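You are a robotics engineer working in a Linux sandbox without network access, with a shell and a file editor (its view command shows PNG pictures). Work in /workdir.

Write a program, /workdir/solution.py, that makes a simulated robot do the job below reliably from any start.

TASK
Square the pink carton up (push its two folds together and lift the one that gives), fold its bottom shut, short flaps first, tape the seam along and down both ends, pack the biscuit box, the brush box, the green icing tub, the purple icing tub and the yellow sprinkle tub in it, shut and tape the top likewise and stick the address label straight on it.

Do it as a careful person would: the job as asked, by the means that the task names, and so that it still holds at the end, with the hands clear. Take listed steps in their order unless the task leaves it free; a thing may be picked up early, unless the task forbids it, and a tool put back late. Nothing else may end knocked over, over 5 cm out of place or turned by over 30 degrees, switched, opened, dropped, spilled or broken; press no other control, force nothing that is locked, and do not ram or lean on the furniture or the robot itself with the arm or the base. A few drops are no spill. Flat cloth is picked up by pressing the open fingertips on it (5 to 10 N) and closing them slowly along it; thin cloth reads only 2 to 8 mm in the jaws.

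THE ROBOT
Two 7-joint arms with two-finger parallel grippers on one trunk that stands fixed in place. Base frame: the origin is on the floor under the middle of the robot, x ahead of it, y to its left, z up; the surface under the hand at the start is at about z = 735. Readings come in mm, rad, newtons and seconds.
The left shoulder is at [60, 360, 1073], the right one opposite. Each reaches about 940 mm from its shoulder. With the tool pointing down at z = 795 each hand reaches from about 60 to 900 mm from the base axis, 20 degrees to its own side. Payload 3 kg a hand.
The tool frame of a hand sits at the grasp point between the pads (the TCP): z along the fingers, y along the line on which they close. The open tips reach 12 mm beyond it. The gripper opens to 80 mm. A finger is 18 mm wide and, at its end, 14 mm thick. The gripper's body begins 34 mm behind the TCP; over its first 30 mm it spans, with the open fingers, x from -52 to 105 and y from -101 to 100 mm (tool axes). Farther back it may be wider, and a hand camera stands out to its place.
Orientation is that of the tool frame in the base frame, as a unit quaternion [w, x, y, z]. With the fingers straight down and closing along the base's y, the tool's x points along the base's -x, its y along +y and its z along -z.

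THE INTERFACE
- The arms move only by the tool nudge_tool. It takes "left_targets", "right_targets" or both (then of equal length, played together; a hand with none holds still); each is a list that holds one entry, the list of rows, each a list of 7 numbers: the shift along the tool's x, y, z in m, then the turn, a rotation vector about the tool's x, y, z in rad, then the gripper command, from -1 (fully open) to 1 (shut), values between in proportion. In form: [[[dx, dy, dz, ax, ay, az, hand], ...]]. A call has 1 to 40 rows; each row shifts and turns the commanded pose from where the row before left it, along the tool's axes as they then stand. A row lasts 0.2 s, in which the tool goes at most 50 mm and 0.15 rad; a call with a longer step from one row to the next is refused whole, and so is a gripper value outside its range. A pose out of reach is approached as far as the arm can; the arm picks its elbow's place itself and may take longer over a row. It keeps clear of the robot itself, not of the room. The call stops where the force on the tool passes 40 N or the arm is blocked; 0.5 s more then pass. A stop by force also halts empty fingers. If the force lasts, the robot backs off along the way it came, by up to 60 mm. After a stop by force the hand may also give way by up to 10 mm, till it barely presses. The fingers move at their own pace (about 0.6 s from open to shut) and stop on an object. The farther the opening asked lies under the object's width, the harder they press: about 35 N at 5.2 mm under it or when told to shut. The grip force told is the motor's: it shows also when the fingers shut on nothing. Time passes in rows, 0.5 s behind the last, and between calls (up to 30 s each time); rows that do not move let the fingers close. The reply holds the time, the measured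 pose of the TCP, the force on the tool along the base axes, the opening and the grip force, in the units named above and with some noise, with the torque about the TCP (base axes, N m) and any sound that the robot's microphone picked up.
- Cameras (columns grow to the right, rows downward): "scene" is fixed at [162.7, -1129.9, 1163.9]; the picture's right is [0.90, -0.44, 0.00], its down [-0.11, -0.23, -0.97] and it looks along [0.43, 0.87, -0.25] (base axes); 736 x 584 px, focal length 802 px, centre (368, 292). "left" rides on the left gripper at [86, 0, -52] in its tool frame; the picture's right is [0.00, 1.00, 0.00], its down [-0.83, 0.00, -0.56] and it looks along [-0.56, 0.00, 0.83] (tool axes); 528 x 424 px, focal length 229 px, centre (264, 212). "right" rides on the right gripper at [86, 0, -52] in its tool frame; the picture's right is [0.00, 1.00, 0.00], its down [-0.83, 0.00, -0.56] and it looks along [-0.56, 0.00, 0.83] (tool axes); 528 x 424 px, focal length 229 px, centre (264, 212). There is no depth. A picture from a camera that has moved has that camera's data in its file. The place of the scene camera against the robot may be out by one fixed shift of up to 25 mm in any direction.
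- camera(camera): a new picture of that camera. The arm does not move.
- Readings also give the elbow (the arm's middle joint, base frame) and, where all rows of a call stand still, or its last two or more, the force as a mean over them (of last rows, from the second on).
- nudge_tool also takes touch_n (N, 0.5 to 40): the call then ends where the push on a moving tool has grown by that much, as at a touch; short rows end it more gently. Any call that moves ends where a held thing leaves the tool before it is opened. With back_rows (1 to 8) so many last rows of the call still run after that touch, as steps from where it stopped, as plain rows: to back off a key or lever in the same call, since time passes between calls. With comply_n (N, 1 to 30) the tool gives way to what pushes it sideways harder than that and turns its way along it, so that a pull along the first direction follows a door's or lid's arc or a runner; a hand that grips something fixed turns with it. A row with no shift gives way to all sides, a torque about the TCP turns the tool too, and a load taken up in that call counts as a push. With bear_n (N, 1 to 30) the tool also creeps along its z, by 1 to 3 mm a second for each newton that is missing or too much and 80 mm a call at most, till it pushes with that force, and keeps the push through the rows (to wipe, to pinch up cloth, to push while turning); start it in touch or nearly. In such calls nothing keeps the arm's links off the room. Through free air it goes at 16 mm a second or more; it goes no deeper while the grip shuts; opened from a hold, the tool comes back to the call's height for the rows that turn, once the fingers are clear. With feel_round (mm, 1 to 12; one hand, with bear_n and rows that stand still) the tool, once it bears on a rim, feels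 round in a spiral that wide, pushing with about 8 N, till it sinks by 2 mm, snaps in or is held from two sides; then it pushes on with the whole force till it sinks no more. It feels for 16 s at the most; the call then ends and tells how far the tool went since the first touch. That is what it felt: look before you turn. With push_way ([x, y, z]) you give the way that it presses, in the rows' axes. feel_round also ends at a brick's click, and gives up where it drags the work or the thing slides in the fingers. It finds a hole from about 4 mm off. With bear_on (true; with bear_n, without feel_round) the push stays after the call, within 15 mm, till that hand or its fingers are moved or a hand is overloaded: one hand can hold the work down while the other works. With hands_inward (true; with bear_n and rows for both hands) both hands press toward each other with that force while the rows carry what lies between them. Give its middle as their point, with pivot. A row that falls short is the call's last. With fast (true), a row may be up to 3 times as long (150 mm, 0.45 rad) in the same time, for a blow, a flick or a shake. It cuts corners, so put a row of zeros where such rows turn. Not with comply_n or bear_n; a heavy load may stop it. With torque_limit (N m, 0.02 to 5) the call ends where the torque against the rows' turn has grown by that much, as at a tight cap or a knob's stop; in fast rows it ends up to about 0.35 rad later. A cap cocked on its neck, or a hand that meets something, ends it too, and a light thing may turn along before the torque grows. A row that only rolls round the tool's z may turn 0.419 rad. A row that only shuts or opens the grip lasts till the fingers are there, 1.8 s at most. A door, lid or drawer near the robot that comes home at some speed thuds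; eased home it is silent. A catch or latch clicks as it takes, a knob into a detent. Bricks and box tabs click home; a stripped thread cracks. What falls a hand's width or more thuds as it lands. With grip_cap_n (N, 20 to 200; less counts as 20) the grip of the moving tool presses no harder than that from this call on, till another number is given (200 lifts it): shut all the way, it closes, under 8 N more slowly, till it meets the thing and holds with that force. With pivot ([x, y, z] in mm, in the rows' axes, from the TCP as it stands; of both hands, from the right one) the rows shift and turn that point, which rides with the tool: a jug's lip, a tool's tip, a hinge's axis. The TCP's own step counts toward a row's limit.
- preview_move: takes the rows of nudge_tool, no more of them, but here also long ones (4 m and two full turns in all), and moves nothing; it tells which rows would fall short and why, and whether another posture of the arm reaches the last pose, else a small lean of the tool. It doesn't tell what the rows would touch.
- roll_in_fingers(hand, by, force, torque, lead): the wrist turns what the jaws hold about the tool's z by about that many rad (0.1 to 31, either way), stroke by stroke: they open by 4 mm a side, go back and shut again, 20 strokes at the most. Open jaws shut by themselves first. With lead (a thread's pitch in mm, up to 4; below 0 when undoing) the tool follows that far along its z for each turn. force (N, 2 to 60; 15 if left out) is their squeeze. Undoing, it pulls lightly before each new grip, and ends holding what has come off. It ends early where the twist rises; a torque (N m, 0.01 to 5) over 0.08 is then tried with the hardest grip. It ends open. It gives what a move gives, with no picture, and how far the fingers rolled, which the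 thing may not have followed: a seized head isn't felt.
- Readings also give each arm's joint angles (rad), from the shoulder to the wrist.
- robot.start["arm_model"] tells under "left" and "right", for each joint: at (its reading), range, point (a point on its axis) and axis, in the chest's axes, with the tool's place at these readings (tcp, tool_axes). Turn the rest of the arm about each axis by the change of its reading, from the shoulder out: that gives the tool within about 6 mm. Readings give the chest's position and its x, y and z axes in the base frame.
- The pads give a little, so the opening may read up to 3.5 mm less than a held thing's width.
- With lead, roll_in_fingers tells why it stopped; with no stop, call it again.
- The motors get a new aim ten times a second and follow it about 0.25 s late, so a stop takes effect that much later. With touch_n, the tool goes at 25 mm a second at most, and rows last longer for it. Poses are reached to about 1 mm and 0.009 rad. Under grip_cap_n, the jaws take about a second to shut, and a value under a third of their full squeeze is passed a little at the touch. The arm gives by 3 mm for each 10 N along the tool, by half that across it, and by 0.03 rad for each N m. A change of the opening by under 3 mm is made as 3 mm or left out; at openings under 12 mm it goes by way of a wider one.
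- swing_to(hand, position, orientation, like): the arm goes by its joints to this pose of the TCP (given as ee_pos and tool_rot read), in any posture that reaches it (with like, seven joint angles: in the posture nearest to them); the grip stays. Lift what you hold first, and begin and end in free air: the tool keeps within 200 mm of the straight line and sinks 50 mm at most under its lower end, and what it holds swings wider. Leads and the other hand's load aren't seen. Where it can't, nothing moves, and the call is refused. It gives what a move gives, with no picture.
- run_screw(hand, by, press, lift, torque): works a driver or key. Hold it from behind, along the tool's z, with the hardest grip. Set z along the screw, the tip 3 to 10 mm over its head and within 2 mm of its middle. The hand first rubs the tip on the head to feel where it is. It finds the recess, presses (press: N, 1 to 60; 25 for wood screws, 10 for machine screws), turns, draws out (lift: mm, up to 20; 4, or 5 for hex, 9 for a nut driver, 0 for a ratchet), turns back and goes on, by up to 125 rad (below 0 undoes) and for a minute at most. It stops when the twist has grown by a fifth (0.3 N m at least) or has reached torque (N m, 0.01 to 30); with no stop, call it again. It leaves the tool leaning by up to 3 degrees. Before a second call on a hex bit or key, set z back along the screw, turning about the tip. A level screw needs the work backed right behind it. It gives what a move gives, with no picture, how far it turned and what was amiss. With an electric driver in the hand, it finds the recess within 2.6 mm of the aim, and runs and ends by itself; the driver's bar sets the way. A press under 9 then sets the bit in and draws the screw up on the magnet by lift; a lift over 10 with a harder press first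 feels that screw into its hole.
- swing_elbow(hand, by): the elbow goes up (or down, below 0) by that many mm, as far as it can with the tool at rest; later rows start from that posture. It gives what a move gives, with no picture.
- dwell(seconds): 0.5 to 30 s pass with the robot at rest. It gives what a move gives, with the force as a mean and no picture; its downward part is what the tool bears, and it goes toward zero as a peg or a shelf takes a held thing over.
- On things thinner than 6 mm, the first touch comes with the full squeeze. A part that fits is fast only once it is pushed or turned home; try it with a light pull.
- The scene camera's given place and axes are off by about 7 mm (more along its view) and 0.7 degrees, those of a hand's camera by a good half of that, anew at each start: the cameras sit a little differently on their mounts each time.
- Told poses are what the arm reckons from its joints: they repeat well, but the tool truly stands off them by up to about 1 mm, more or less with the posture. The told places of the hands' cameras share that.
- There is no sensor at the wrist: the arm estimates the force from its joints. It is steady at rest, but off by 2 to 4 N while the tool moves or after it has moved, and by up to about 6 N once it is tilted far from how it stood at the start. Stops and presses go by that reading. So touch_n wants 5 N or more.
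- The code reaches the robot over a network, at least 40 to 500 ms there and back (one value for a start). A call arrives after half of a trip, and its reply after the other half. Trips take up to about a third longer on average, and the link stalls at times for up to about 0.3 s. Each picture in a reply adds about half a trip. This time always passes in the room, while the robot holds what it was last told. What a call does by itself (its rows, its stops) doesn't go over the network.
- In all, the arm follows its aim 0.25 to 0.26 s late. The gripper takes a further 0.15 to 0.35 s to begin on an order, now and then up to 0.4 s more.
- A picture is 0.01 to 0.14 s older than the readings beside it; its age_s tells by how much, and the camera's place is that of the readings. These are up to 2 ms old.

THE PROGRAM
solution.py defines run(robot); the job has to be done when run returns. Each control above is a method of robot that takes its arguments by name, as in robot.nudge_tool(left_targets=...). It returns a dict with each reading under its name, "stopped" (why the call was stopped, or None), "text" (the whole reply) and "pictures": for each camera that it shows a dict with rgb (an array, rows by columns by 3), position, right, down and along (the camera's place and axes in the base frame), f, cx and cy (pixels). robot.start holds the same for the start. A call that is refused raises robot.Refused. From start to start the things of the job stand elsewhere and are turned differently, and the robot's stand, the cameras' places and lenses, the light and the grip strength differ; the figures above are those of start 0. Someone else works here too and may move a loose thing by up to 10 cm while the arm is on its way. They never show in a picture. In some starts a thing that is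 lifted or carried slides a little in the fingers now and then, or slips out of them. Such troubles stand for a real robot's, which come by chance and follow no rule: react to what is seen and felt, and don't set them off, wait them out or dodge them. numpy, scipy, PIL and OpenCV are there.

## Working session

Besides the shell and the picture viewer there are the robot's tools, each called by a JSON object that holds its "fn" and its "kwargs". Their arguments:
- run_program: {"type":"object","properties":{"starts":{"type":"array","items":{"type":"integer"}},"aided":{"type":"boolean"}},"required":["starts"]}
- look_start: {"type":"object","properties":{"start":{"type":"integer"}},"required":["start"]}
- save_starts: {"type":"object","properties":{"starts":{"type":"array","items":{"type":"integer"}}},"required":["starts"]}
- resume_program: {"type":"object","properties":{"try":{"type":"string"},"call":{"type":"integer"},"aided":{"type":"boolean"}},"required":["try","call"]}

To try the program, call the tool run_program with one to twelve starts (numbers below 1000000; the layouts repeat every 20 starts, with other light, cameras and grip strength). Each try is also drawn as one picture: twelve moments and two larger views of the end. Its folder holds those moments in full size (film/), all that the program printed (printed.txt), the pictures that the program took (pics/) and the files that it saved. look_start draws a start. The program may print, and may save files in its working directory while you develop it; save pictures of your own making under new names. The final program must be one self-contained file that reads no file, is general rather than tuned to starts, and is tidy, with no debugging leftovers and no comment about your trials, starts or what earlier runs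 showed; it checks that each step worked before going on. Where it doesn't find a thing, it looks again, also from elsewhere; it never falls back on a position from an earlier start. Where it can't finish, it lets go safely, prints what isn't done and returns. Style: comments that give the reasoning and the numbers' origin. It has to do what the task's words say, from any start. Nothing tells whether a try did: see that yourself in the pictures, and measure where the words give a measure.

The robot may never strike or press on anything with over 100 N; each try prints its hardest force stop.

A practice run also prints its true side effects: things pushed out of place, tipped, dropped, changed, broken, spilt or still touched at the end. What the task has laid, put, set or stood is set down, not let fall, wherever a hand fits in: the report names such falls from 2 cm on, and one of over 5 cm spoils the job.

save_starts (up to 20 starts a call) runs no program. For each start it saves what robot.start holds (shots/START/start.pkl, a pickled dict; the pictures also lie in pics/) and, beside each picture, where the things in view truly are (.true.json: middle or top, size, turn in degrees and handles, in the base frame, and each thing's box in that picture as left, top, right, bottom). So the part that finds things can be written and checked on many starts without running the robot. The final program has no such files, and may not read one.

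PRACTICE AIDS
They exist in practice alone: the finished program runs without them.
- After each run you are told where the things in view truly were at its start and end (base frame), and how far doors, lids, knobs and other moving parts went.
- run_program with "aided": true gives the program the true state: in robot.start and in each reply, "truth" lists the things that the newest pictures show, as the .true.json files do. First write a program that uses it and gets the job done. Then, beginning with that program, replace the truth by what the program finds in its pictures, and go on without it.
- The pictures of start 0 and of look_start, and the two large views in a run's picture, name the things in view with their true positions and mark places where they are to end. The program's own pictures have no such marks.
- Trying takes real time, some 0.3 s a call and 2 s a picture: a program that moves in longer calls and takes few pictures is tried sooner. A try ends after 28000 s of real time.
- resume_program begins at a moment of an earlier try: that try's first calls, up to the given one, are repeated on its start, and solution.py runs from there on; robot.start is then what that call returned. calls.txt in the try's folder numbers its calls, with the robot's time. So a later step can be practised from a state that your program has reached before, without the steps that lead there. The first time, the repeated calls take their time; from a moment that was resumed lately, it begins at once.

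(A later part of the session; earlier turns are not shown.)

```bash
cd /workdir; cat src/a_base.py src/b_arm.py
```

```text
import re
from collections import Counter

import cv2
import numpy as np
from scipy.spatial.transform import Rotation

X, Y, Z = np.eye(3)
DOWN = np.diag([-1.0, 1.0, -1.0])      # tool axes with the fingers straight down
HANDS = ('left', 'right')


class Trouble(Exception):
    """A step has not gone as meant; whoever catches this looks again before going on."""


# ---------------------------------------------------------------- geometry
# Lengths are mm and angles degrees. A pose is (position, matrix of axes); a way is a list of poses.

def vec(*v):
    return np.array(v, float)


def unit(v):
    return np.asarray(v, float) / np.linalg.norm(v)


def sind(a):
    return np.sin(np.radians(a))


def cosd(a):
    return np.cos(np.radians(a))


def heading(v):
    return np.degrees(np.arctan2(v[1], v[0]))


def wrap(angle, period=360):
    return (angle + period / 2) % period - period / 2


def rot(axis, angle):
    return Rotation.from_rotvec(unit(axis) * np.radians(angle)).as_matrix()


def frame(z, x):
    """Axes with this z, and with their x as near to the given one as can be."""
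    z = unit(z)
    x = unit(x - z * np.dot(x, z))
    return np.column_stack([x, np.cross(z, x), z])


def shifted(pose, by):
    return pose[0] + by, pose[1]


def steps_between(a, b, step, turn):
    """How many steps of at most `step` mm and `turn` rad lead from one pose to the other."""
    angle = Rotation.from_matrix(a[1].T @ b[1]).magnitude()
    return int(max(1, np.ceil(max(np.linalg.norm(b[0] - a[0]) / step, angle / turn) - 1e-6)))


def between(a, b, n):
    spin = Rotation.from_matrix(a[1].T @ b[1]).as_rotvec()
    return [(a[0] + (b[0] - a[0]) * k, a[1] @ Rotation.from_rotvec(spin * k).as_matrix())
            for k in np.arange(1, n + 1) / n]


def filled(ways, step, turn):
    """The hands' ways (of equal length) with poses put in between, still in step with each other."""
    out = {hand: [way[0]] for hand, way in ways.items()}
    for k in range(1, len(next(iter(ways.values())))):
        n = max(steps_between(way[k - 1], way[k], step, turn) for way in ways.values())
        for hand, way in ways.items():
            out[hand] += between(way[k - 1], way[k], n)
    return out


def part(ways, start, stop=None):
    return {hand: way[start:stop] for hand, way in ways.items()}


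def paired(moments):
    """A list of (left pose, right pose) as the two hands' ways."""
    return {hand: [m[i] for m in moments] for i, hand in enumerate(HANDS)}


# ---------------------------------------------------------------- the arms

class Arm:
    """One arm's kinematics from robot.start['arm_model'], for many postures at once."""

    # Balls (x, y, z, radius; tool axes) that wrap the gripper's body, its camera and the wrist.
    HAND = np.array([[0, y, -66, 33] for y in (-72, -36, 0, 36, 72)] + [[0, y, -110, 28] for y in (-62, 62)]
                    + [[86, 0, -52, 20], [55, 0, -78, 12], [-36, 0, -66, 18]]
                    + [[0, 0, -115, 44], [0, 0, -160, 46], [0, 0, -207, 52], [0, 0, -240, 46]], float)
    LINK_RADII = vec(65, 70, 60, 58, 36, 50, 55)       # upper arm, elbow, then along the forearm

    def __init__(self, model, chest, side):
        self.side = side
        self.zero, self.limits = np.array(model['at']), np.array(model['range'])
        self.points, self.axes = np.array(model['point']) + chest, np.array([unit(a) for a in model['axis']])
        self.tcp, self.tool = np.array(model['tcp']) + chest, np.array(model['tool_axes']).T
        self.cross = np.array([np.cross(np.eye(3), a) for a in self.axes])
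        self.load = np.zeros((0, 4))                   # balls round what the hand holds

    def forward(self, q):
        d = (q - self.zero)[:, :, None, None]
        turns = np.eye(3) + np.sin(d) * self.cross + (1 - np.cos(d)) * (self.cross @ self.cross)
        R, t = np.tile(np.eye(3), (len(q), 1, 1)), np.zeros((len(q), 3))
        points, axes = np.empty((len(q), 7, 3)), np.empty((len(q), 7, 3))
        for i in range(7):
            points[:, i], axes[:, i] = R @ self.points[i] + t, R @ self.axes[i]
            R = R @ turns[:, i]
            t = points[:, i] - R @ self.points[i]
        return R @ self.tcp + t, R @ self.tool, points, axes

    def inverse(self, pose, q, rounds=3):
        """Damped least-motion steps toward the pose, as the robot takes them; also the error left."""
        for k in range(rounds + 1):
            p, R, points, axes = self.forward(q)
            e = np.hstack([(pose[0] - p) / 300, Rotation.from_matrix(pose[1] @ R.transpose(0, 2, 1)).as_rotvec()])
            error = np.abs(e).max(1)
            if k == rounds or error.max() < 2e-3:
                return q, error
            J = np.concatenate([np.cross(axes, p[:, None] - points) / 300, axes], 2)
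            dq = (J @ np.linalg.solve(J.transpose(0, 2, 1) @ J + 1e-3 * np.eye(6), e[..., None]))[..., 0]
            q = np.clip(q + dq * np.minimum(1, 0.4 / (np.abs(dq).max(1, keepdims=True) + 1e-9)), *self.limits.T)

    def postures(self, pose, now):
        """Distinct postures that reach the pose, from seeds near the present one and spread widely."""
        rng = np.random.default_rng(0)
        q = rng.uniform([-1.0, -0.6, -1.0, 1.2, -2.3, -0.3, -3.4], [1.4, 1.0, 1.0, 2.8, 2.3, 2.8, 1.9], (90, 7))
        q[0], q[1:20] = now, now + rng.normal(0, 0.3, (19, 7))
        q, error = self.inverse(pose, np.clip(q, *self.limits.T), 40)
        kept = []
        for one in q[error < 3e-3]:
            if all(np.abs(one - other).max() > 0.12 for other in kept):
                kept.append(one)
        return np.array(kept).reshape(-1, 7)

    def follow(self, q, way):
        track = []
        for pose in way:
            q, error = self.inverse(pose, q)
            track.append((q, error))
        return map(np.array, zip(*track))

    def balls(self, q):
        """Balls (x, y, z, radius) round the links (the first 7), the gripper (the next 10), the wrist and the load."""
        p, R, points, axes = self.forward(q.reshape(-1, 7))
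        elbow, wrist, beam = points[:, 3], points[:, 4], -self.side * 80 * axes[:, 5]
        forearm = 384 * np.sign(np.sum(axes[:, 4] * (wrist - elbow), 1, keepdims=True)) * axes[:, 4]
        links = np.stack([(points[:, 1] + 2 * points[:, 2]) / 3, elbow, wrist - 0.8 * forearm, wrist - 0.55 * forearm,
                          wrist - 0.28 * forearm + beam, wrist + beam, wrist], 1)
        carried = np.vstack([self.HAND, self.load])
        middles = np.concatenate([links, p[:, None] + carried[:, :3] @ R.transpose(0, 2, 1)], 1)
        radii = np.broadcast_to(np.r_[self.LINK_RADII, carried[:, 3]][:, None], (*middles.shape[:2], 1))
        return np.concatenate([middles, radii], 2).reshape(*q.shape[:-1], -1, 4)


def gap_between(a, b):
    """Least gap between two arms' balls. Gripper against gripper is left out: those are placed on purpose."""
    a, b = a[..., :, None, :], b[..., None, :, :]
    gaps = np.linalg.norm(a[..., :3] - b[..., :3], axis=-1) - a[..., 3] - b[..., 3]
    gaps[..., 7:17, 7:17] = np.inf
    return gaps.min((-1, -2))


def gap_to_blocks(balls, blocks):
    """Least gap to blocks that stand on the work top: (x, y, yaw, half length, half width, top, corner radius)."""
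    x, y, z, r = np.moveaxis(balls, -1, 0)
    gaps = np.full(x.shape, 500.0)
    for bx, by, yaw, length, width, top, corner in blocks:
        along, across = (x - bx) * cosd(yaw) + (y - by) * sind(yaw), (y - by) * cosd(yaw) - (x - bx) * sind(yaw)
        along, across = np.abs(along) - length + corner, np.abs(across) - width + corner
        aside = np.hypot(np.maximum(along, 0), np.maximum(across, 0)) + np.minimum(np.maximum(along, across), 0) - corner
        inside = np.minimum(np.maximum(aside, z - top), 0)
        gaps = np.minimum(gaps, np.hypot(np.maximum(aside, 0), np.maximum(z - top, 0)) + inside)
    return (gaps - r).min(-1)


def hand_balls(way, opening):
    """Small balls over fingers, body, camera, back plate and wrist, at each pose of the way."""
    shape = np.array([[0, side * (opening / 2 + y), z, 9] for side in (1, -1) for y, z in ((6, 4), (9, -10), (14, -25))]
                     + [[x, y, z, r] for wide, z, r in ((14, -40, 6), (22, -70, 10), (18, -95, 10)) for x in (wide, -wide)
                        for y in np.linspace(r - 101, 101 - r, 11)]
                     + [[92, 0, -61, 21], [55, 0, -78, 10]] + [[-48, y, z, 5] for y in (14, -14) for z in (-55, -84)]
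                     + Arm.HAND[-4:].tolist())
    return np.vstack([np.c_[p + shape[:, :3] @ R.T, shape[:, 3]] for p, R in way])


def gap_to_room(balls, blocks):
    """Least gap to the wall on the left, to the trunk and, for the links, to what stands on the work top."""
    x, y, z, r = np.moveaxis(balls, -1, 0)
    return np.min([(np.minimum(535 - y, np.hypot(x + 20, y) - 150) - r).min(-1), (z - r - TABLE)[..., :7].min(-1),
                   gap_to_blocks(balls[..., :7, :], blocks)], 0)


def plan(arms, now, ways, blocks, stay=(), alone=False):
    """Postures to begin the ways in, best first, as (score, {hand: joint angles}).

    The robot keeps its posture along rows, so the start has to suit the whole way. The score is the
    least of: room to the joints' limits in rad, gaps in 100 mm, and a penalty for poses out of reach.
    Hands in `stay` keep the posture they have; with `alone` the other arm will be out of the way.
    """
    ways, found = filled(ways, 40, 0.15), {}
    for hand, arm in arms.items():
        if hand not in ways:
            found[hand] = now[hand][None], np.ones(1), np.zeros(1), arm.balls(now[hand][None])[None]
            continue
        q = now[hand][None] if hand in stay else arm.postures(ways[hand][0], now[hand])
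        if not len(q):
            return []
        track, error = arm.follow(q, ways[hand])
        balls = arm.balls(track)
        room = np.minimum(track - arm.limits[:, 0], arm.limits[:, 1] - track).min((0, 2))
        score = np.min([room - 10 * np.maximum(error.max(0) - 0.01, 0), gap_to_room(balls, blocks).min(0) / 100,
                        (balls[:, :, 1, 2].min(0) - 1050) / 300], 0)
        # A short swing, a smooth track and an upright elbow are liked.
        cost = (0.02 * np.linalg.norm(q - now[hand], axis=1) + 0.03 * np.abs(track[:, :, [0, 2]]).mean((0, 2))
                + 0.1 * np.abs(np.diff(track, axis=0, append=track[-1:])).max((0, 2)))
        best = np.argsort(cost - np.minimum(score, 0.35))[:12]
        found[hand] = q[best], score[best], cost[best], balls[::2, best]
    (ql, sl, cl, bl), (qr, sr, cr, br) = found['left'], found['right']
    score = np.minimum(sl[:, None], sr)
    if not alone:
        score = np.minimum(score, gap_between(bl[:, :, None], br[:, None]).min(0) / 100)
    merit = np.minimum(score, 0.3) + (0.3 * np.minimum(sl, 0.35) - cl)[:, None] + 0.3 * np.minimum(sr, 0.35) - cr
    order = zip(*np.unravel_index(np.argsort(-merit, axis=None), merit.shape))
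    return [(score[i, j], {'left': ql[i], 'right': qr[j]}) for i, j in order]


class Bot:
    """The robot, moved by poses in the base frame."""

    HOME = {'left': (vec(480, 300, 1140), DOWN), 'right': (vec(480, -300, 1140), DOWN)}

    def __init__(self, robot):
        self.robot, self.reading, self.heard = robot, dict(robot.start), Counter()
        chest = np.array(robot.start['chest position'])
        self.arms = {hand: Arm(robot.start['arm_model'][hand], chest, side) for hand, side in zip(HANDS, (1, -1))}
        self.aim = {hand: self.pose(hand) for hand in HANDS}
        self.blocks = {}                               # what stands about, by name
        self.opening = {hand: 0 if self.get(hand, 'grip_force') > 5 else min(self.get(hand, 'grip_width'), 80)
                        for hand in HANDS}

    def get(self, hand, what):
        return np.array(self.reading[f'{hand}_{what}'], float)

    def pose(self, hand):
        w, x, y, z = self.get(hand, 'tool_rot')
        return self.get(hand, 'ee_pos'), Rotation.from_quat([x, y, z, w]).as_matrix()

    def call(self, control, **arguments):
        try:
            reply = getattr(self.robot, control)(**arguments)
        except self.robot.Refused as refusal:
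            raise Trouble(f'{control} refused: {refusal}')
        self.reading.update(reply)
        for sounds in re.findall(r'heard: (.*)', reply['text']):
            self.heard.update(sounds.split(', '))
        return reply

    def go(self, ways, step=40, turn=0.13, still=0, jaws=None, **options):
        """Follows the ways by rows of at most `step` mm and `turn` rad, then rests for `still` rows.

        Returns True where a touch that was asked for ended the move; any other stop is a Trouble.
        """
        ways = filled({hand: [self.aim[hand], *way] for hand, way in ways.items()}, step, turn)
        rows = {}
        for hand, way in ways.items():
            way += way[-1:] * still
            if jaws is not None:
                self.opening[hand] = jaws
            rows[hand] = [[*map(float, R.T @ (q - p) / 1000), *map(float, Rotation.from_matrix(R.T @ Q).as_rotvec()),
                           float(1 - self.opening[hand] / 40)] for (p, R), (q, Q) in zip(way, way[1:])]
        for i in range(0, len(rows[hand]), 40):
            reply = self.call('nudge_tool', **{f'{hand}_targets': [rows[hand][i:i + 40]] for hand in ways}, **options)
            if reply['stopped'] or 'out of reach' in reply['text']:
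                self.aim.update({hand: self.pose(hand) for hand in ways})
                if reply['stopped'] and 'touch_n' in options:
                    return True
                raise Trouble(reply['stopped'] or 'a pose was out of reach')
        self.aim.update({hand: way[-1] for hand, way in ways.items()})
        return False

    def move(self, hand, *way, **how):
        return self.go({hand: way}, **how)

    def shift(self, hand, by, **how):
        return self.move(hand, shifted(self.aim[hand], by), **how)

    def jaws(self, hand, opening, still=4, **options):
        self.move(hand, self.aim[hand], jaws=opening, still=still, **options)

    def dwell(self, seconds):
        self.call('dwell', seconds=seconds)

    def clutter(self, but=None):
        return [block for name, blocks in self.blocks.items() if name != but for block in blocks]

    def options(self, ways, **how):
        return plan(self.arms, {hand: self.get(hand, 'joint angles') for hand in HANDS}, ways,
                    self.clutter(), **how)

    def ready(self, ways, jaws=None, stay=(), alone=False):
        """Swings to the first poses of the ways, in postures that suit the whole of them."""
        options = self.options(ways, stay=stay, alone=alone)
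        movers = [hand for hand in ways if hand not in stay]
        if jaws is not None and any(self.opening[hand] != jaws for hand in movers):
            self.go({hand: [self.aim[hand]] for hand in movers}, jaws=jaws)
        for hand in movers:
            for score, posture in options[:20]:
                if self.swing(hand, ways[hand][0], posture[hand]):
                    break
            else:
                raise Trouble(f'the {hand} arm finds no way to its place')
            debug('ready', hand, f'{score:.2f}', np.round(posture[hand], 2).tolist())
            options = [o for o in options if np.array_equal(o[1][hand], posture[hand])]

    def swing(self, hand, pose, posture):
        x, y, z, w = map(float, Rotation.from_matrix(pose[1]).as_quat())
        try:
            reply = self.call('swing_to', hand=hand, position=pose[0].tolist(), orientation=[w, x, y, z],
                              like=posture.tolist())
        except Trouble:
            return False
        self.aim[hand] = self.pose(hand)
        if reply['stopped']:
            raise Trouble(reply['stopped'])
        return True

    def home(self, *hands):
        for hand in hands or HANDS:
            if np.linalg.norm(self.aim[hand][0] - self.HOME[hand][0]) > 5:
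                self.ready({hand: [self.HOME[hand]]})
```

```bash
cd /workdir; cat src/c_things.py src/d_truth.py src/e_stand.py src/z_dev.py
```

```text
# ---------------------------------------------------------------- the things' shapes

TABLE = 735                      # height of the work top
LENGTH, WIDTH, WALL = 210, 150, 101      # the carton between its creases
FLAP, CARD = 75, 3
END = LENGTH / 2 + CARD          # from the carton's middle to the outside of an end wall
TIP = 12.4                       # a fingertip's reach beyond the TCP; it is 18 wide


class Tube:
    """The carton lying on its front wall, flat or opened to the angle `theta`.

    `fold` is the middle of its left fold, `u` points to the right one and `v` toward the top flaps.
    """

    def __init__(self, x, y, yaw, theta):
        self.fold, self.yaw, self.theta = vec(x, y, TABLE), yaw, theta
        self.u = vec(cosd(yaw), sind(yaw), 0)
        self.v = np.cross(Z, self.u)


class Box:
    """The standing carton.

    `rim` is the middle between the upper long creases, `s` points along the seam to the left and `f`
    across it, away from the robot. `skew` is how far the end walls are turned from square, and `flaps`
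    tells how far each upper flap is folded in (0 upright, 90 shut), by the way it lies from the middle.
    """

    def __init__(self, x, y, yaw, upright, skew=0.0, flaps=None):
        self.upright, self.skew, self.flaps = upright, skew, flaps or {}
        self.rim = vec(x, y, TABLE + WALL + (CARD if upright else FLAP + 0.5))
        self.yaw = wrap(yaw - 90, 180) + 90
        self.s = vec(cosd(self.yaw), sind(self.yaw), 0)
        self.f = np.cross(self.s, Z)
        self.top = self.rim + CARD * Z


def tip_pose(point, R, edge):
    """The pose that puts a fingertip's edge (+1: the one on the camera's side) on a point."""
    return point - R @ vec(9 * edge, 0, TIP), R


def leaning(out, lean):
    """Fingers down, the hand leaning by this much toward `out`, with its camera on that side."""
    return frame(-Z * cosd(lean) - out * sind(lean), out)



PARK = {'left': (vec(580, 420, 1200), DOWN), 'right': (vec(580, -420, 1200), DOWN)}

def see_box(b, *cams):
    T = peek(b, 'scene', 'left', 'right', kind='box')
    if 'pink carton' not in T: debug('box not in truth'); return b.box
    c = T['pink carton']; a = vec(cosd(c['yaw']), sind(c['yaw']), 0)
    th = [T[n]['now'] for n in T if n.endswith(('left wall', 'right wall'))] + [180 - T[n]['now'] for n in T if n.endswith('back wall')] + [90]
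    up = c['centre'][2] < 845
    n = np.cross(Z, a) * (-1 if up else 1)
    C = vec(*c['centre']) + n * (1.5 + 75 * sind(th[0])) + a * 75 * cosd(th[0])
    box = Box(C[0], C[1], c['yaw'], up, th[0] - 90)
    for name, t in T.items():
        if name.endswith('top flap' if up else 'bottom flap'):
            d = vec(*t['pivot']) - box.rim
            k = ('left' if d @ box.s > 0 else 'right') if abs(d @ box.s) > 50 else ('far' if d @ box.f > 0 else 'near')
            box.flaps[k] = t['now']
    debug('box', box.rim, box.yaw, 'tilt', c['tilt'], 'z', c['centre'][2], flaps(T))
    b.box = box
    return box


def truth_tube(T):
    th = ([T[n]['now'] for n in T if n.endswith(('left wall', 'right wall'))] + [180 - T[n]['now'] for n in T if n.endswith('back wall')] + [2])[0]
    if 'pink carton' in T:
        c = T['pink carton']; u = vec(cosd(c['yaw']), sind(c['yaw']), 0); o = vec(*c['centre'])
    else:
        w = T['pink carton back wall']; v = vec(*w['axis']) * np.sign(w['axis'][0]); u = np.cross(v, Z); o = vec(*w['centre']) - u * 150 * cosd(th); c = {}
    t = Tube(*(o - 105 * u)[:2], heading(u), th)
    debug('     tube', t.fold, round(t.yaw, 1), 'theta', th, 'z', c.get('centre', [0])[-1], 'tilt', c.get('tilt'), 'back', T.get('pink carton back wall', {}).get('centre'))
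    return t


def see_tube(b):
    T = peek(b, 'scene', 'left', 'right', kind='tube')
    if 'pink carton' in T or 'pink carton back wall' in T: b.tube = truth_tube(T)
    return b.tube


def see_gun(b):
    g = peek(b, 'right', kind='gun').get('red tape gun')
    if g: b.gun = vec(*g['handles'][0]), rot(Z, g['yaw'])
    return b.gun


def see_label(b):
    t = peek(b, 'scene', 'left', kind='label').get('address label')
    if t: b.label = vec(*t['centre']), vec(-sind(t['yaw']), cosd(t['yaw']), 0)
    return b.label


def truth_blocks(T):
    B = {}
    for name, t in T.items():
        if name.endswith(('tub', 'box')):
            B[name] = [(*t['centre'][:2], t['yaw'], t['size'][0] / 2, t['size'][1] / 2, t['foot_top_z'][1], 24 * name.endswith('tub'))]
        if name.endswith('gun') and t['centre'][2] < 780:
            at = lambda x, y: (vec(*t['handles'][0]) + rot(Z, t['yaw']) @ vec(x, y, 0))[:2]
            B['gun'] = [(*at(10, 0), t['yaw'], 70, 14, 780, 5), (*at(133, 27), 0, 53, 53, 793, 53), (*at(215, -15), t['yaw'], 33, 30, 793, 10)]
        if name == 'address label':
            B['feeder'] = [(t['centre'][0] - 14 * sind(t['yaw']), t['centre'][1] + 14 * cosd(t['yaw']), t['yaw'], 60, 71, 810, 0)]
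    return B


def take_in(b, T):
    b.blocks.update(truth_blocks(T))
    if 'pink carton' in T or 'pink carton back wall' in T: b.tube = truth_tube(T)
    if 'red tape gun' in T: b.gun = vec(*T['red tape gun']['handles'][0]), rot(Z, T['red tape gun']['yaw'])
    if 'address label' in T: t = T['address label']; b.label = vec(*t['centre']), vec(-sind(t['yaw']), cosd(t['yaw']), 0)


def survey(b):
    take_in(b, b.truth); b.home(); take_in(b, peek(b, 'scene', 'left', 'right', kind='survey'))
    mid = b.tube.fold + 180 * b.tube.u; b.edge = mid[0] - 150
    for dx, dy, z, turn in ((-20, 190, 1040, 70), (90, 190, 1010, -35)):
        b.ready({hand: [(vec(max(mid[0] + dx, 430), mid[1] + side * dy, z), rot(Z, -side * turn) @ DOWN)] for hand, side in zip(HANDS, (1, -1))})
        take_in(b, peek(b, 'left', 'right', kind='survey'))
    debug({k: np.round(v[0][:3]).tolist() for k, v in b.blocks.items()})


def see_thing(b, name, hand):
    t = peek(b, hand, kind='thing ' + name).get(name)
    if t:
        was = b.blocks[name][0]; b.blocks[name] = truth_blocks({name: t})[name]
        if np.hypot(*(vec(*was[:2]) - t['centre'][:2])) > 3: builtins_print('MOVED', name, was[:3], t['centre'], 't', b.reading['t'])
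    return b.blocks[name][0][:3]


# ---------------------------------------------------------------- squaring the carton up

BENT = 134                       # the wall creases spring back by some 44 degrees, so they go that far past square


def square_ways(tube):
    """Both hands' poses that open the lying tube and bend it past square, by stages.

    The left fingers stop the left fold. The pad of the right hand's outer finger sits in the right fold and
    leads it on its arc. From square on, its press holds the tube on the table, and the left hand makes way.
    """
    u, start = tube.u, tube.theta
    hand = rot(tube.v, 4) @ frame(-Z, -tube.v)             # 4 degrees keep the inner finger just off the top wall

    def place(theta, along, up):
        # The tube slides right as it opens, so that it stays within the room that it took when flat.
        return tube.fold + (along + min(140 * (cosd(start) - cosd(theta)), 80 * cosd(start))) * u + up * Z

    def stop(theta, gap):
        # From 58 degrees on the wall meets the back of the hand, 38 mm ahead of the fingers and 64 mm above the fold.
        along = min(-CARD * sind(theta), (64 * cosd(theta) - CARD) / sind(theta) - 38)
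        return tip_pose(place(theta, along - gap, 2), leaning(-u, 3), -1)

    def lead(theta, gap, press):
        # Only a push on the upper layer opens the flat carton, so the fingertip begins 1.5 mm above the hinge.
        up = CARD + 0.5 + WIDTH * sind(theta) + np.interp(theta, (20, 45), (1.5, 0)) - press
        return place(theta, LENGTH + WIDTH * cosd(theta) + gap, up) - hand @ vec(0, -40, TIP), hand

    def squeezed(theta):
        # The arms give about 1 mm for each newton of squeeze between them, and 1 mm for 3 N of press.
        overlap = np.interp(theta, (6, 25, 45), (9, 7, 4))
        return stop(theta, -overlap), lead(theta, -overlap, np.interp(theta, (45, 80), (0, 3.5)))

    rising = np.r_[start + np.arange(0, 6, 2), np.linspace(start + 8, 87, 12)] if start < 78 else [start, max(start, 87)]
    over = np.linspace(rising[-1], BENT, 7)
    held, aside = lead(rising[-1], -1, 3.5), shifted(stop(87, 60), 200 * Z)
    stages = {'down': [[shifted(pose, rise * Z) for pose in (stop(start, 10), lead(start, 9, 0))] for rise in (170, 50, 0)],
              'raise': [squeezed(a) for a in rising],
              'leave': [(shifted(stop(rising[-1], 12), 60 * Z), held), (aside, held)],
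              'bend': [(aside, lead(a, -1, np.interp(a, (105, BENT), (3.5, 1.5)))) for a in over],
              'ease': [(aside, lead(a, 0, 1.5)) for a in (*over[-2:0:-1], 91)],
              'away': [(aside, lead(91, 0, -8)), (aside, lead(91, 10, -90))]}
    return {name: paired(moments) for name, moments in stages.items()}


def joined(ways):
    return {hand: [pose for way in ways for pose in way[hand]] for hand in HANDS}


def outline(corners):
    return np.array([[*(p + (q - p) * k), 3] for p, q in zip(corners, np.roll(corners, 1, 0)) for k in np.arange(0, 1, 0.05)])


def score(b, ways, **how):
    options = b.options(ways, **how)
    return options[0][0] if options else -9


def other(hand):
    return HANDS[hand == 'left']


def flat_outline(flat):
    return outline([flat.fold + 10 * Z + i * flat.u + j * flat.v for i, j in ((0, 126), (0, -126), (360, -126), (360, 126))])


def room_for(b, flat):
    stages = square_ways(flat)
    hands = np.vstack([hand_balls([stages['down'][hand][-1], *stages['raise'][hand][::3]], opening)
                       for hand, opening in zip(HANDS, (50, 80))])
    return min(gap_to_blocks(hands, b.clutter()), gap_to_blocks(flat_outline(flat), b.clutter()) + 8)


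def make_room(b, flat):
    """Slides the flat carton a little under two fingertips where the hands would not fit beside its folds."""
    def moved(dx, dy, turn):
        x, y, _ = flat.fold + 180 * flat.u + vec(dx, dy, 0) - 180 * rot(Z, turn) @ flat.u
        return Tube(x, y, flat.yaw + turn, flat.theta)

    if room_for(b, flat) > 6:
        return flat
    moves = [vec(dx, dy, turn) for dx in (0, -20, -35, -50) for dy in range(-45, 46, 15) for turn in (0, -6, 6, -12, 12)]
    move = max(moves, key=lambda m: min(room_for(b, moved(*m)), 12) - np.linalg.norm(m * vec(1, 1, 2)) / 15)
    goal = moved(*move)
    debug('room', room_for(b, flat), move, room_for(b, goal))
    if room_for(b, goal) < room_for(b, flat) + 3:
        return flat
    start, end = ((t.fold + 180 * t.u + (6 + TIP) * Z, frame(-Z, -t.v)) for t in (flat, goal))
    hand = 'left' if start[0][1] > 0 else 'right'
    b.ready({hand: [shifted(start, 200 * Z), start, end]}, 80)
    b.move(hand, shifted(start, 20 * Z))
    b.move(hand, shifted(start, -6 * Z), step=4, touch_n=7); st(b, 'touch')
    down = (b.aim[hand][0][2] - start[0][2] - 1) * Z
    b.move(hand, shifted(start, down), shifted(end, down), step=5, turn=0.03, still=2); st(b, 'slid')
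    b.move(hand, shifted(end, 200 * Z))
    b.home()
    return see_tube(b)


def square_up(b):
    tube = see_tube(b)
    if tube.theta < 8:
        tube = make_room(b, tube)
    b.jaws('left', 50, still=0)
    b.ready(joined(square_ways(tube).values()))
    stages = square_ways(see_tube(b))
    b.go(part(stages['down'], 0, 2))
    b.go(part(stages['down'], 2), step=10)
    for name, step in (('raise', 6), ('leave', 30), ('bend', 8), ('ease', 10), ('away', 30)):
        b.go(stages[name], step=step, still=1); st(b, name)
        if name == 'bend':
            b.dwell(4)                                     # a crease takes its set only with time

# ---- development only
import json
np.set_printoptions(precision=1, suppress=True, linewidth=200)
_LOG = open('log.txt', 'w')
def debug(*a):
    _LOG.write(' '.join(str(x) for x in a) + '\n'); _LOG.flush()
builtins_print = print
print = debug
_call, _init = Bot.call, Bot.__init__
def _dev_init(self, robot):
    if 'arm_model' not in robot.start: robot.start['arm_model'] = MODEL
    robot.start.setdefault('chest position', [0, 0, 1073.0])
    _init(self, robot); self.truth = {t['name']: t for t in robot.start.get('truth') or []}; self.n = 0
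def _dev_call(self, control, **kw):
    try: rep = _call(self, control, **kw)
    except Trouble as e:
        debug('   >>', e); raise
    self.n += 1
    for t in rep.get('truth') or []: self.truth[t['name']] = t
    for l in rep['text'].split('\n'):
        if not any(l.startswith(k) for k in ('t:', 'left_', 'right_', 'chest', 'left joints', 'right joints', 'taken', 'hardest press', 'stops so far')): debug('   >>', l[:300])
    return rep
Bot.call, Bot.__init__ = _dev_call, _dev_init
def st(b, tag=''):
    f = lambda h: f"{h[0].upper()}{b.get(h,'ee_pos')} F{b.get(h,'contact_force')} w{b.get(h,'grip_width')} g{b.get(h,'grip_force'):.0f}"
    debug(f"{tag} #{b.n} t={b.reading['t']} {f('left')} | {f('right')}")
_LOOKS = open('looks.jsonl', 'w') if _LOG.name == 'log.txt' else open('/dev/null', 'w')
def peek(b, *cams, kind=''):
    b.truth = {}
    for c in cams or ('scene',): b.call('camera', camera=c)
    _LOOKS.write(json.dumps({'n': b.n, 'kind': kind, 'step': getattr(b, 'step', ''), 'cams': cams or ('scene',), 'truth': b.truth,
                             'reading': {k: v for k, v in b.reading.items() if k.startswith(('left_', 'right_')) or k == 't'}}, default=lambda a: np.asarray(a).tolist()) + '\n'); _LOOKS.flush()
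    return b.truth
def flaps(T):
    return ' '.join(f"{''.join(w[0] for w in n.split()[2:])}={t['now']:.1f}" for n, t in sorted(T.items()) if 'now' in t and n.startswith('pink'))
MODEL = {'left': {'at': [0.07435, -0.25045, 0.085, 2.34852, 0.0274, 1.04423, 0.14923], 'range': [[-2.86234, 2.86234], [-1.72788, 1.72788], [-2.86234, 2.86234], [0.10472, 3.03687], [-2.86234, 2.86234], [-0.57596, 3.12414], [-3.64774, 2.07694]], 'point': [[60.0, 360.0, 0.0], [60.0, 360.0, 0.0], [-18.1, 365.8, 306.1], [60.8, 352.9, 326.5], [429.9, 297.2, 204.3], [429.9, 297.2, 204.3], [516.8, 284.4, 97.2]], 'axis': [[0.0, 0.0, -1.0], [0.0743, 0.9972, 0.0], [0.2472, -0.0184, -0.9688], [0.156, 0.9875, 0.021], [-0.8548, 0.1243, 0.5038], [0.1424, 0.9898, -0.0027], [0.0018, 0.0024, 1.0]], 'slides': [False, False, False, False, False, False, False], 'tcp': [516.6, 284.2, -2.8], 'tool_axes': [[-1.0, -0.0063, 0.0019], [-0.0063, 1.0, -0.0024], [-0.0018, -0.0024, -1.0]]}, 'right': {'at': [0.35744, 0.18919, 0.06912, 2.05844, -0.01676, 0.89396, 0.43651], 'range': [[-2.86234, 2.86234], [-1.72788, 1.72788], [-2.86234, 2.86234], [0.10472, 3.03687], [-2.86234, 2.86234], [-0.57596, 3.12414], [-3.64774, 2.07694]], 'point': [[60.0, -360.0, 0.0], [60.0, -360.0, 0.0], [115.7, -339.2, 310.4], [189.4, -305.6, 294.9], [508.3, -158.7, 118.9], [508.3, -158.7, 118.9], [588.1, -121.5, 12.0]], 'axis': [[0.0, 0.0, 1.0], [-0.3499, 0.9368, 0.0], [0.1761, 0.0658, 0.9822], [-0.4125, 0.9109, 0.013], [0.7071, 0.3292, -0.6258], [-0.4221, 0.9066, -0.0001], [0.0006, 0.0002, -1.0]], 'slides': [False, False, False, False, False, False, False], 'tcp': [588.2, -121.5, -88.0], 'tool_axes': [[-1.0, 0.0008, -0.0006], [0.0008, 1.0, 0.0002], [0.0006, 0.0002, -1.0]]}}
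CAM_P = vec(86, 0, -52)
CAM_AX = np.column_stack([vec(0, 1, 0), unit([-0.8265, 0, -0.563]), unit([-0.563, 0, 0.8265])])
def cam_pose(eye, target, right):
    al = unit(np.asarray(target, float) - eye); r = unit(np.asarray(right, float) - al * np.dot(right, al))
    R = np.column_stack([r, np.cross(al, r), al]) @ CAM_AX.T
    return np.asarray(eye, float) - R @ CAM_P, R
def far_pic(b):
    box = b.box
    b.ready({'left': [cam_pose(box.top + box.s * 300 + Z * 100, box.top + box.s * 100 - Z * 30, -box.f)]}); peek(b, 'left', kind='far')
```

```bash
cd /workdir; cat src/f_flaps.py src/g_carry.py
```

```text
# ---------------------------------------------------------------- folding flaps

def on_flap(crease, out, angle, radius, lean, edge=-1, off=0):
    """A fingertip's edge on a flap that is folded in by `angle`, `radius` from its crease and `off` above it."""
    point = crease - out * (radius * sind(angle) - off * cosd(angle)) + Z * (radius * cosd(angle) + off * sind(angle))
    return tip_pose(point, leaning(out, lean), edge)


def from_above(hand, way, rise, out=np.zeros(3)):
    """The way with two poses put before it: one to swing to, clear of the other hand, and one right above it."""
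    aside = Y * (60 if hand == 'left' else -60)
    return [shifted(way[0], Z * rise + out + aside), shifted(way[0], Z * rise), *way]


def long_sides(box):
    """Hand, crease and way out for the long flaps.

    Each hand stands 38 mm to its own side, so that the arms pass each other. Its open fingers (47 mm to
    either side) still straddle the middle, so the two pushes do not spin the carton.
    """
    return [(hand, box.rim + side * (WIDTH / 2 * box.f + 38 * box.s), side * box.f) for hand, side in zip(HANDS, (1, -1))]


def run_ways(b, ways_for, jaws):
    """Brings the hands above the carton, looks at it once more, and returns the ways for it as it stands then."""
    b.ready(ways_for(b.box), jaws)
    return ways_for(see_box(b))


def short_sides(box):
    return [(hand, box.rim + out * LENGTH / 2 - 3.5 * Z, out) for hand, out in zip(HANDS, (box.s, -box.s))]


def splay(b, sides, jaws):
    """Bends two flaps out of the way. For packing they go farther, and are held there so that they stay low."""
    most = 118 if b.box.upright else 100

    def ways_for(box):
        return {hand: from_above(hand, [on_flap(crease, out, -a, 60, 12, 1) for a in (-8, *np.linspace(10, most, 10))], 60, 50 * out)
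                for hand, crease, out in sides(box)}

    ways = run_ways(b, ways_for, jaws)
    b.go(part(ways, 1, 3), step=20)
    b.go(part(ways, 3), step=10)
    if b.box.upright:
        b.dwell(3)
    b.go({hand: [*way[:5:-1], shifted(way[6], 130 * Z)] for hand, way in ways.items()}, step=20)


def raising(crease, out, lean, angle):
    """The side of the fingers meets the edge of a flap that stands at `angle` and brings it upright."""
    def at(a, off):
        return tip_pose(crease - out * (FLAP * sind(a) - off) + Z * (FLAP * cosd(a) - 12), leaning(out, lean), -1)

    return [at(angle, 16), *(at(a, 1) for a in np.linspace(angle, 0, 5)[:4])]


def fold_short(b):
    def ways_for(box):
        ways = {}
        for hand, crease, out in short_sides(box):
            way = raising(crease, out, 12, min(box.flaps.get(hand, -70 * box.upright) - 4, 0))
            way += [on_flap(crease, out, a, r, 12, -1, 1) for a, r in ((0, 70), (15, 69), (30, 67), (45, 64), (60, 61), (77, 58))]
            way += [on_flap(crease, out, a, r, lean, 1) for a, r, lean in
                    ((90, 40, 12), (105, 39, 10), (120, 39, 7), (132, 39, 4), (142, 40, 2), (151, 40, 0), (159, 39.5, 0))]
            ways[hand] = from_above(hand, way, 60)
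        return ways

    ways = run_ways(b, ways_for, 50)
    b.go(part(ways, 1, 3), step=15)
    b.go(part(ways, 3), step=6)
    b.dwell(8)
    b.go({hand: [*way[-2:-8:-1], shifted(way[-7], 120 * Z)] for hand, way in ways.items()}, step=10)


def fold_long(b):
    def ways_for(box):
        ways = {}
        for hand, crease, out in long_sides(box):
            way = raising(crease, out, 0, box.flaps.get('far' if hand == 'left' else 'near', -70 if box.upright else -50) - 4)
            way += [on_flap(crease, out, a, r, lean, -1, 2) for a, r, lean in
                    ((10, 56, 2), (20, 54, 5), (35, 50, 9), (50, 46, 13), (65, 42, 16), (74, 40, 16))]
            ways[hand] = from_above(hand, way + [on_flap(crease, out, 92, 25, 18, 1, 2)], 110)
        return ways

    ways = run_ways(b, ways_for, 80)
    b.go(part(ways, 1, 3), step=15)
    b.go(part(ways, 3), step=5)
    b.dwell(8)
    b.go({hand: [*way[12:9:-1], shifted(way[10], 120 * Z)] for hand, way in ways.items()}, step=10)


# ---------------------------------------------------------------- moving the standing carton

def footprint(box):
    foot = box.rim * vec(1, 1, 0) + (TABLE + 15) * Z
    return outline([foot + END * i * box.s + 78 * j * box.f for i, j in ((1, 1), (1, -1), (-1, -1), (-1, 1))])


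def work_place(b, upright):
    """Square to the robot, near where both arms work best, with room for the hands at its ends."""
    def merit(box):
        foot = box.rim * vec(1, 1, 0)
        hands = clasp(foot + (TABLE + 76) * Z, 90, 0, 14)
        if not upright:
            hands += clasp(box.top - 75 * Z, 90, 180, 14) + clasp(foot + 37 * box.f + 881 * Z, 90, 30, 14)
        room = min(gap_to_blocks(footprint(box), b.clutter()) - 10, gap_to_blocks(hand_balls(hands, 80), b.clutter()),
                   gap_to_blocks(taping_balls(box), b.blocks['feeder']))
        return min(room, 15) - np.hypot(box.rim[0] - 510, 1.5 * (box.rim[1] + 45)) / 15

    best = max((Box(x, y, 90, upright) for x in range(440, 600, 10) for y in range(-95, 6, 10) if x > b.edge + 90), key=merit)
    debug('work place', best.rim, merit(best))
    return best


def clasp(middle, yaw, roll, gap, pitch=7):
    """Both hands with their fingertips flat on the end walls, `gap` off them; at roll 0 the cameras are up.

    Only the tips' flat ends have grip on card, so the hands slope by no more than 7 degrees while they hold.
    """
    s, pitch = vec(cosd(yaw), sind(yaw), 0), pitch * cosd(roll)
    poses = []
    for out in (s, -s):
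        up = rot(s, roll) @ Z
        R = frame(-out * cosd(pitch) - up * sind(pitch), up)
        poses.append((middle + out * (END + gap + 9 * sind(abs(pitch))) - R[:, 2] * TIP, R))
    return poses


def roll_ways(start, end):
    """Clasps the carton, lifts it, rolls it and sets it down; start and end are (middle, yaw, roll) of the clasp."""
    def at(place, rise, gap, pitch=7):
        return clasp(place[0] + rise * Z, *place[1:], gap, pitch)

    # 5 mm of overlap a side presses with some 15 N; at 965 mm the corners swing clear of the goods.
    rolling = [[a + (b - a) * k for a, b in zip(start, end)] for k in np.linspace(0, 1, 11)]
    stages = {'near': [at(start, 190, 50, 25), at(start, 0, 14)], 'press': [at(start, 0, -5), at(start, 15, -5)],
              'roll': [at(place, 965 - place[0][2], -5) for place in rolling] + [at(end, 12, -5)],
              'set': [at(end, 0, -5), at(end, 0, 14)], 'away': [at(end, 210, 50, 25)]}
    return {name: paired(moments) for name, moments in stages.items()}


def roll_carton(b, candidates, opening):
    """Takes the best of the ways that `candidates` makes for the carton as it is seen."""
    def merit(stages):
        options = b.options(joined(stages.values()))
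        room = min(gap_to_blocks(hand_balls(way, opening), b.clutter()) for way in joined(stages.values()).values())
        debug('  roll option', options[0][0] if options else None, room)
        return min(options[0][0] if options else -9, 0.2) + min(room, 20) / 100

    choices = candidates()
    best = max(range(len(choices)), key=lambda k: merit(choices[k]))
    b.ready(joined(choices[best].values()), opening)
    stages = candidates()[best]
    for name, step in (('near', 30), ('press', 5), ('roll', 25), ('set', 4), ('away', 35)):
        b.go(stages[name], step=step, turn=0.12); st(b, name)


def upend(b, goal):
    """Stands the squared tube at the goal, bottom up.

    The clasp is 115 mm high and 20 mm toward the bottom flaps, which keeps the hands above the goods at both ends.
    """
    def candidates():
        tube = see_tube(b)
        start = tube.fold + (LENGTH / 2 + 112 * cosd(tube.theta)) * tube.u - 20 * tube.v + 115 * Z
        end = goal.rim * vec(1, 1, 0) + 37 * goal.f + (TABLE + FLAP + WALL / 2 + 21) * Z
        return [roll_ways((start, tube.yaw + 180, roll), (end, goal.yaw, roll + 90)) for roll in (-90, -60, -30, -135, -180)]

    roll_carton(b, candidates, 20)


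def turn_over(b, goal):
    def candidates():
        box = see_box(b)
        return [roll_ways((box.top - 75 * Z, box.yaw, -180), (goal.rim * vec(1, 1, 0) + (TABLE + 76) * Z, goal.yaw, 0))]

    roll_carton(b, candidates, 80)


def shove(b, goal):
    """Slides the open carton to the goal, with two fingers against a wall from inside."""
    for axis, half in (('f', WIDTH / 2), ('s', LENGTH / 2)):
        def way_for(box):
            far = (goal.rim - box.rim) @ getattr(box, axis)
            out = getattr(box, axis) * np.sign(far)
            R = frame(-Z, -rot(Z, goal.yaw - box.yaw) @ out)
            start = box.rim - 11 * Z + (half - 9) * out
            end = start + abs(far) * out
            return [(start - 12 * out + 120 * Z, R), (start - 12 * out, R), (end, R), (end - 8 * out, R), (end - 8 * out + 120 * Z, R)]

        if abs((goal.rim - b.box.rim) @ getattr(b.box, axis)) > 12:
            way = way_for(b.box)
            hand = max(HANDS, key=lambda hand: score(b, {hand: way}, alone=True))
            b.home(other(hand))
            b.ready({hand: way}, 80)
            way = way_for(see_box(b))
            b.move(hand, *way[:2], step=20)
            b.move(hand, *way[2:4], step=8)
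            b.move(hand, way[4])
            b.box.rim = b.box.rim + (goal.rim - b.box.rim) @ getattr(b.box, axis) * getattr(b.box, axis)
            see_box(b)
```

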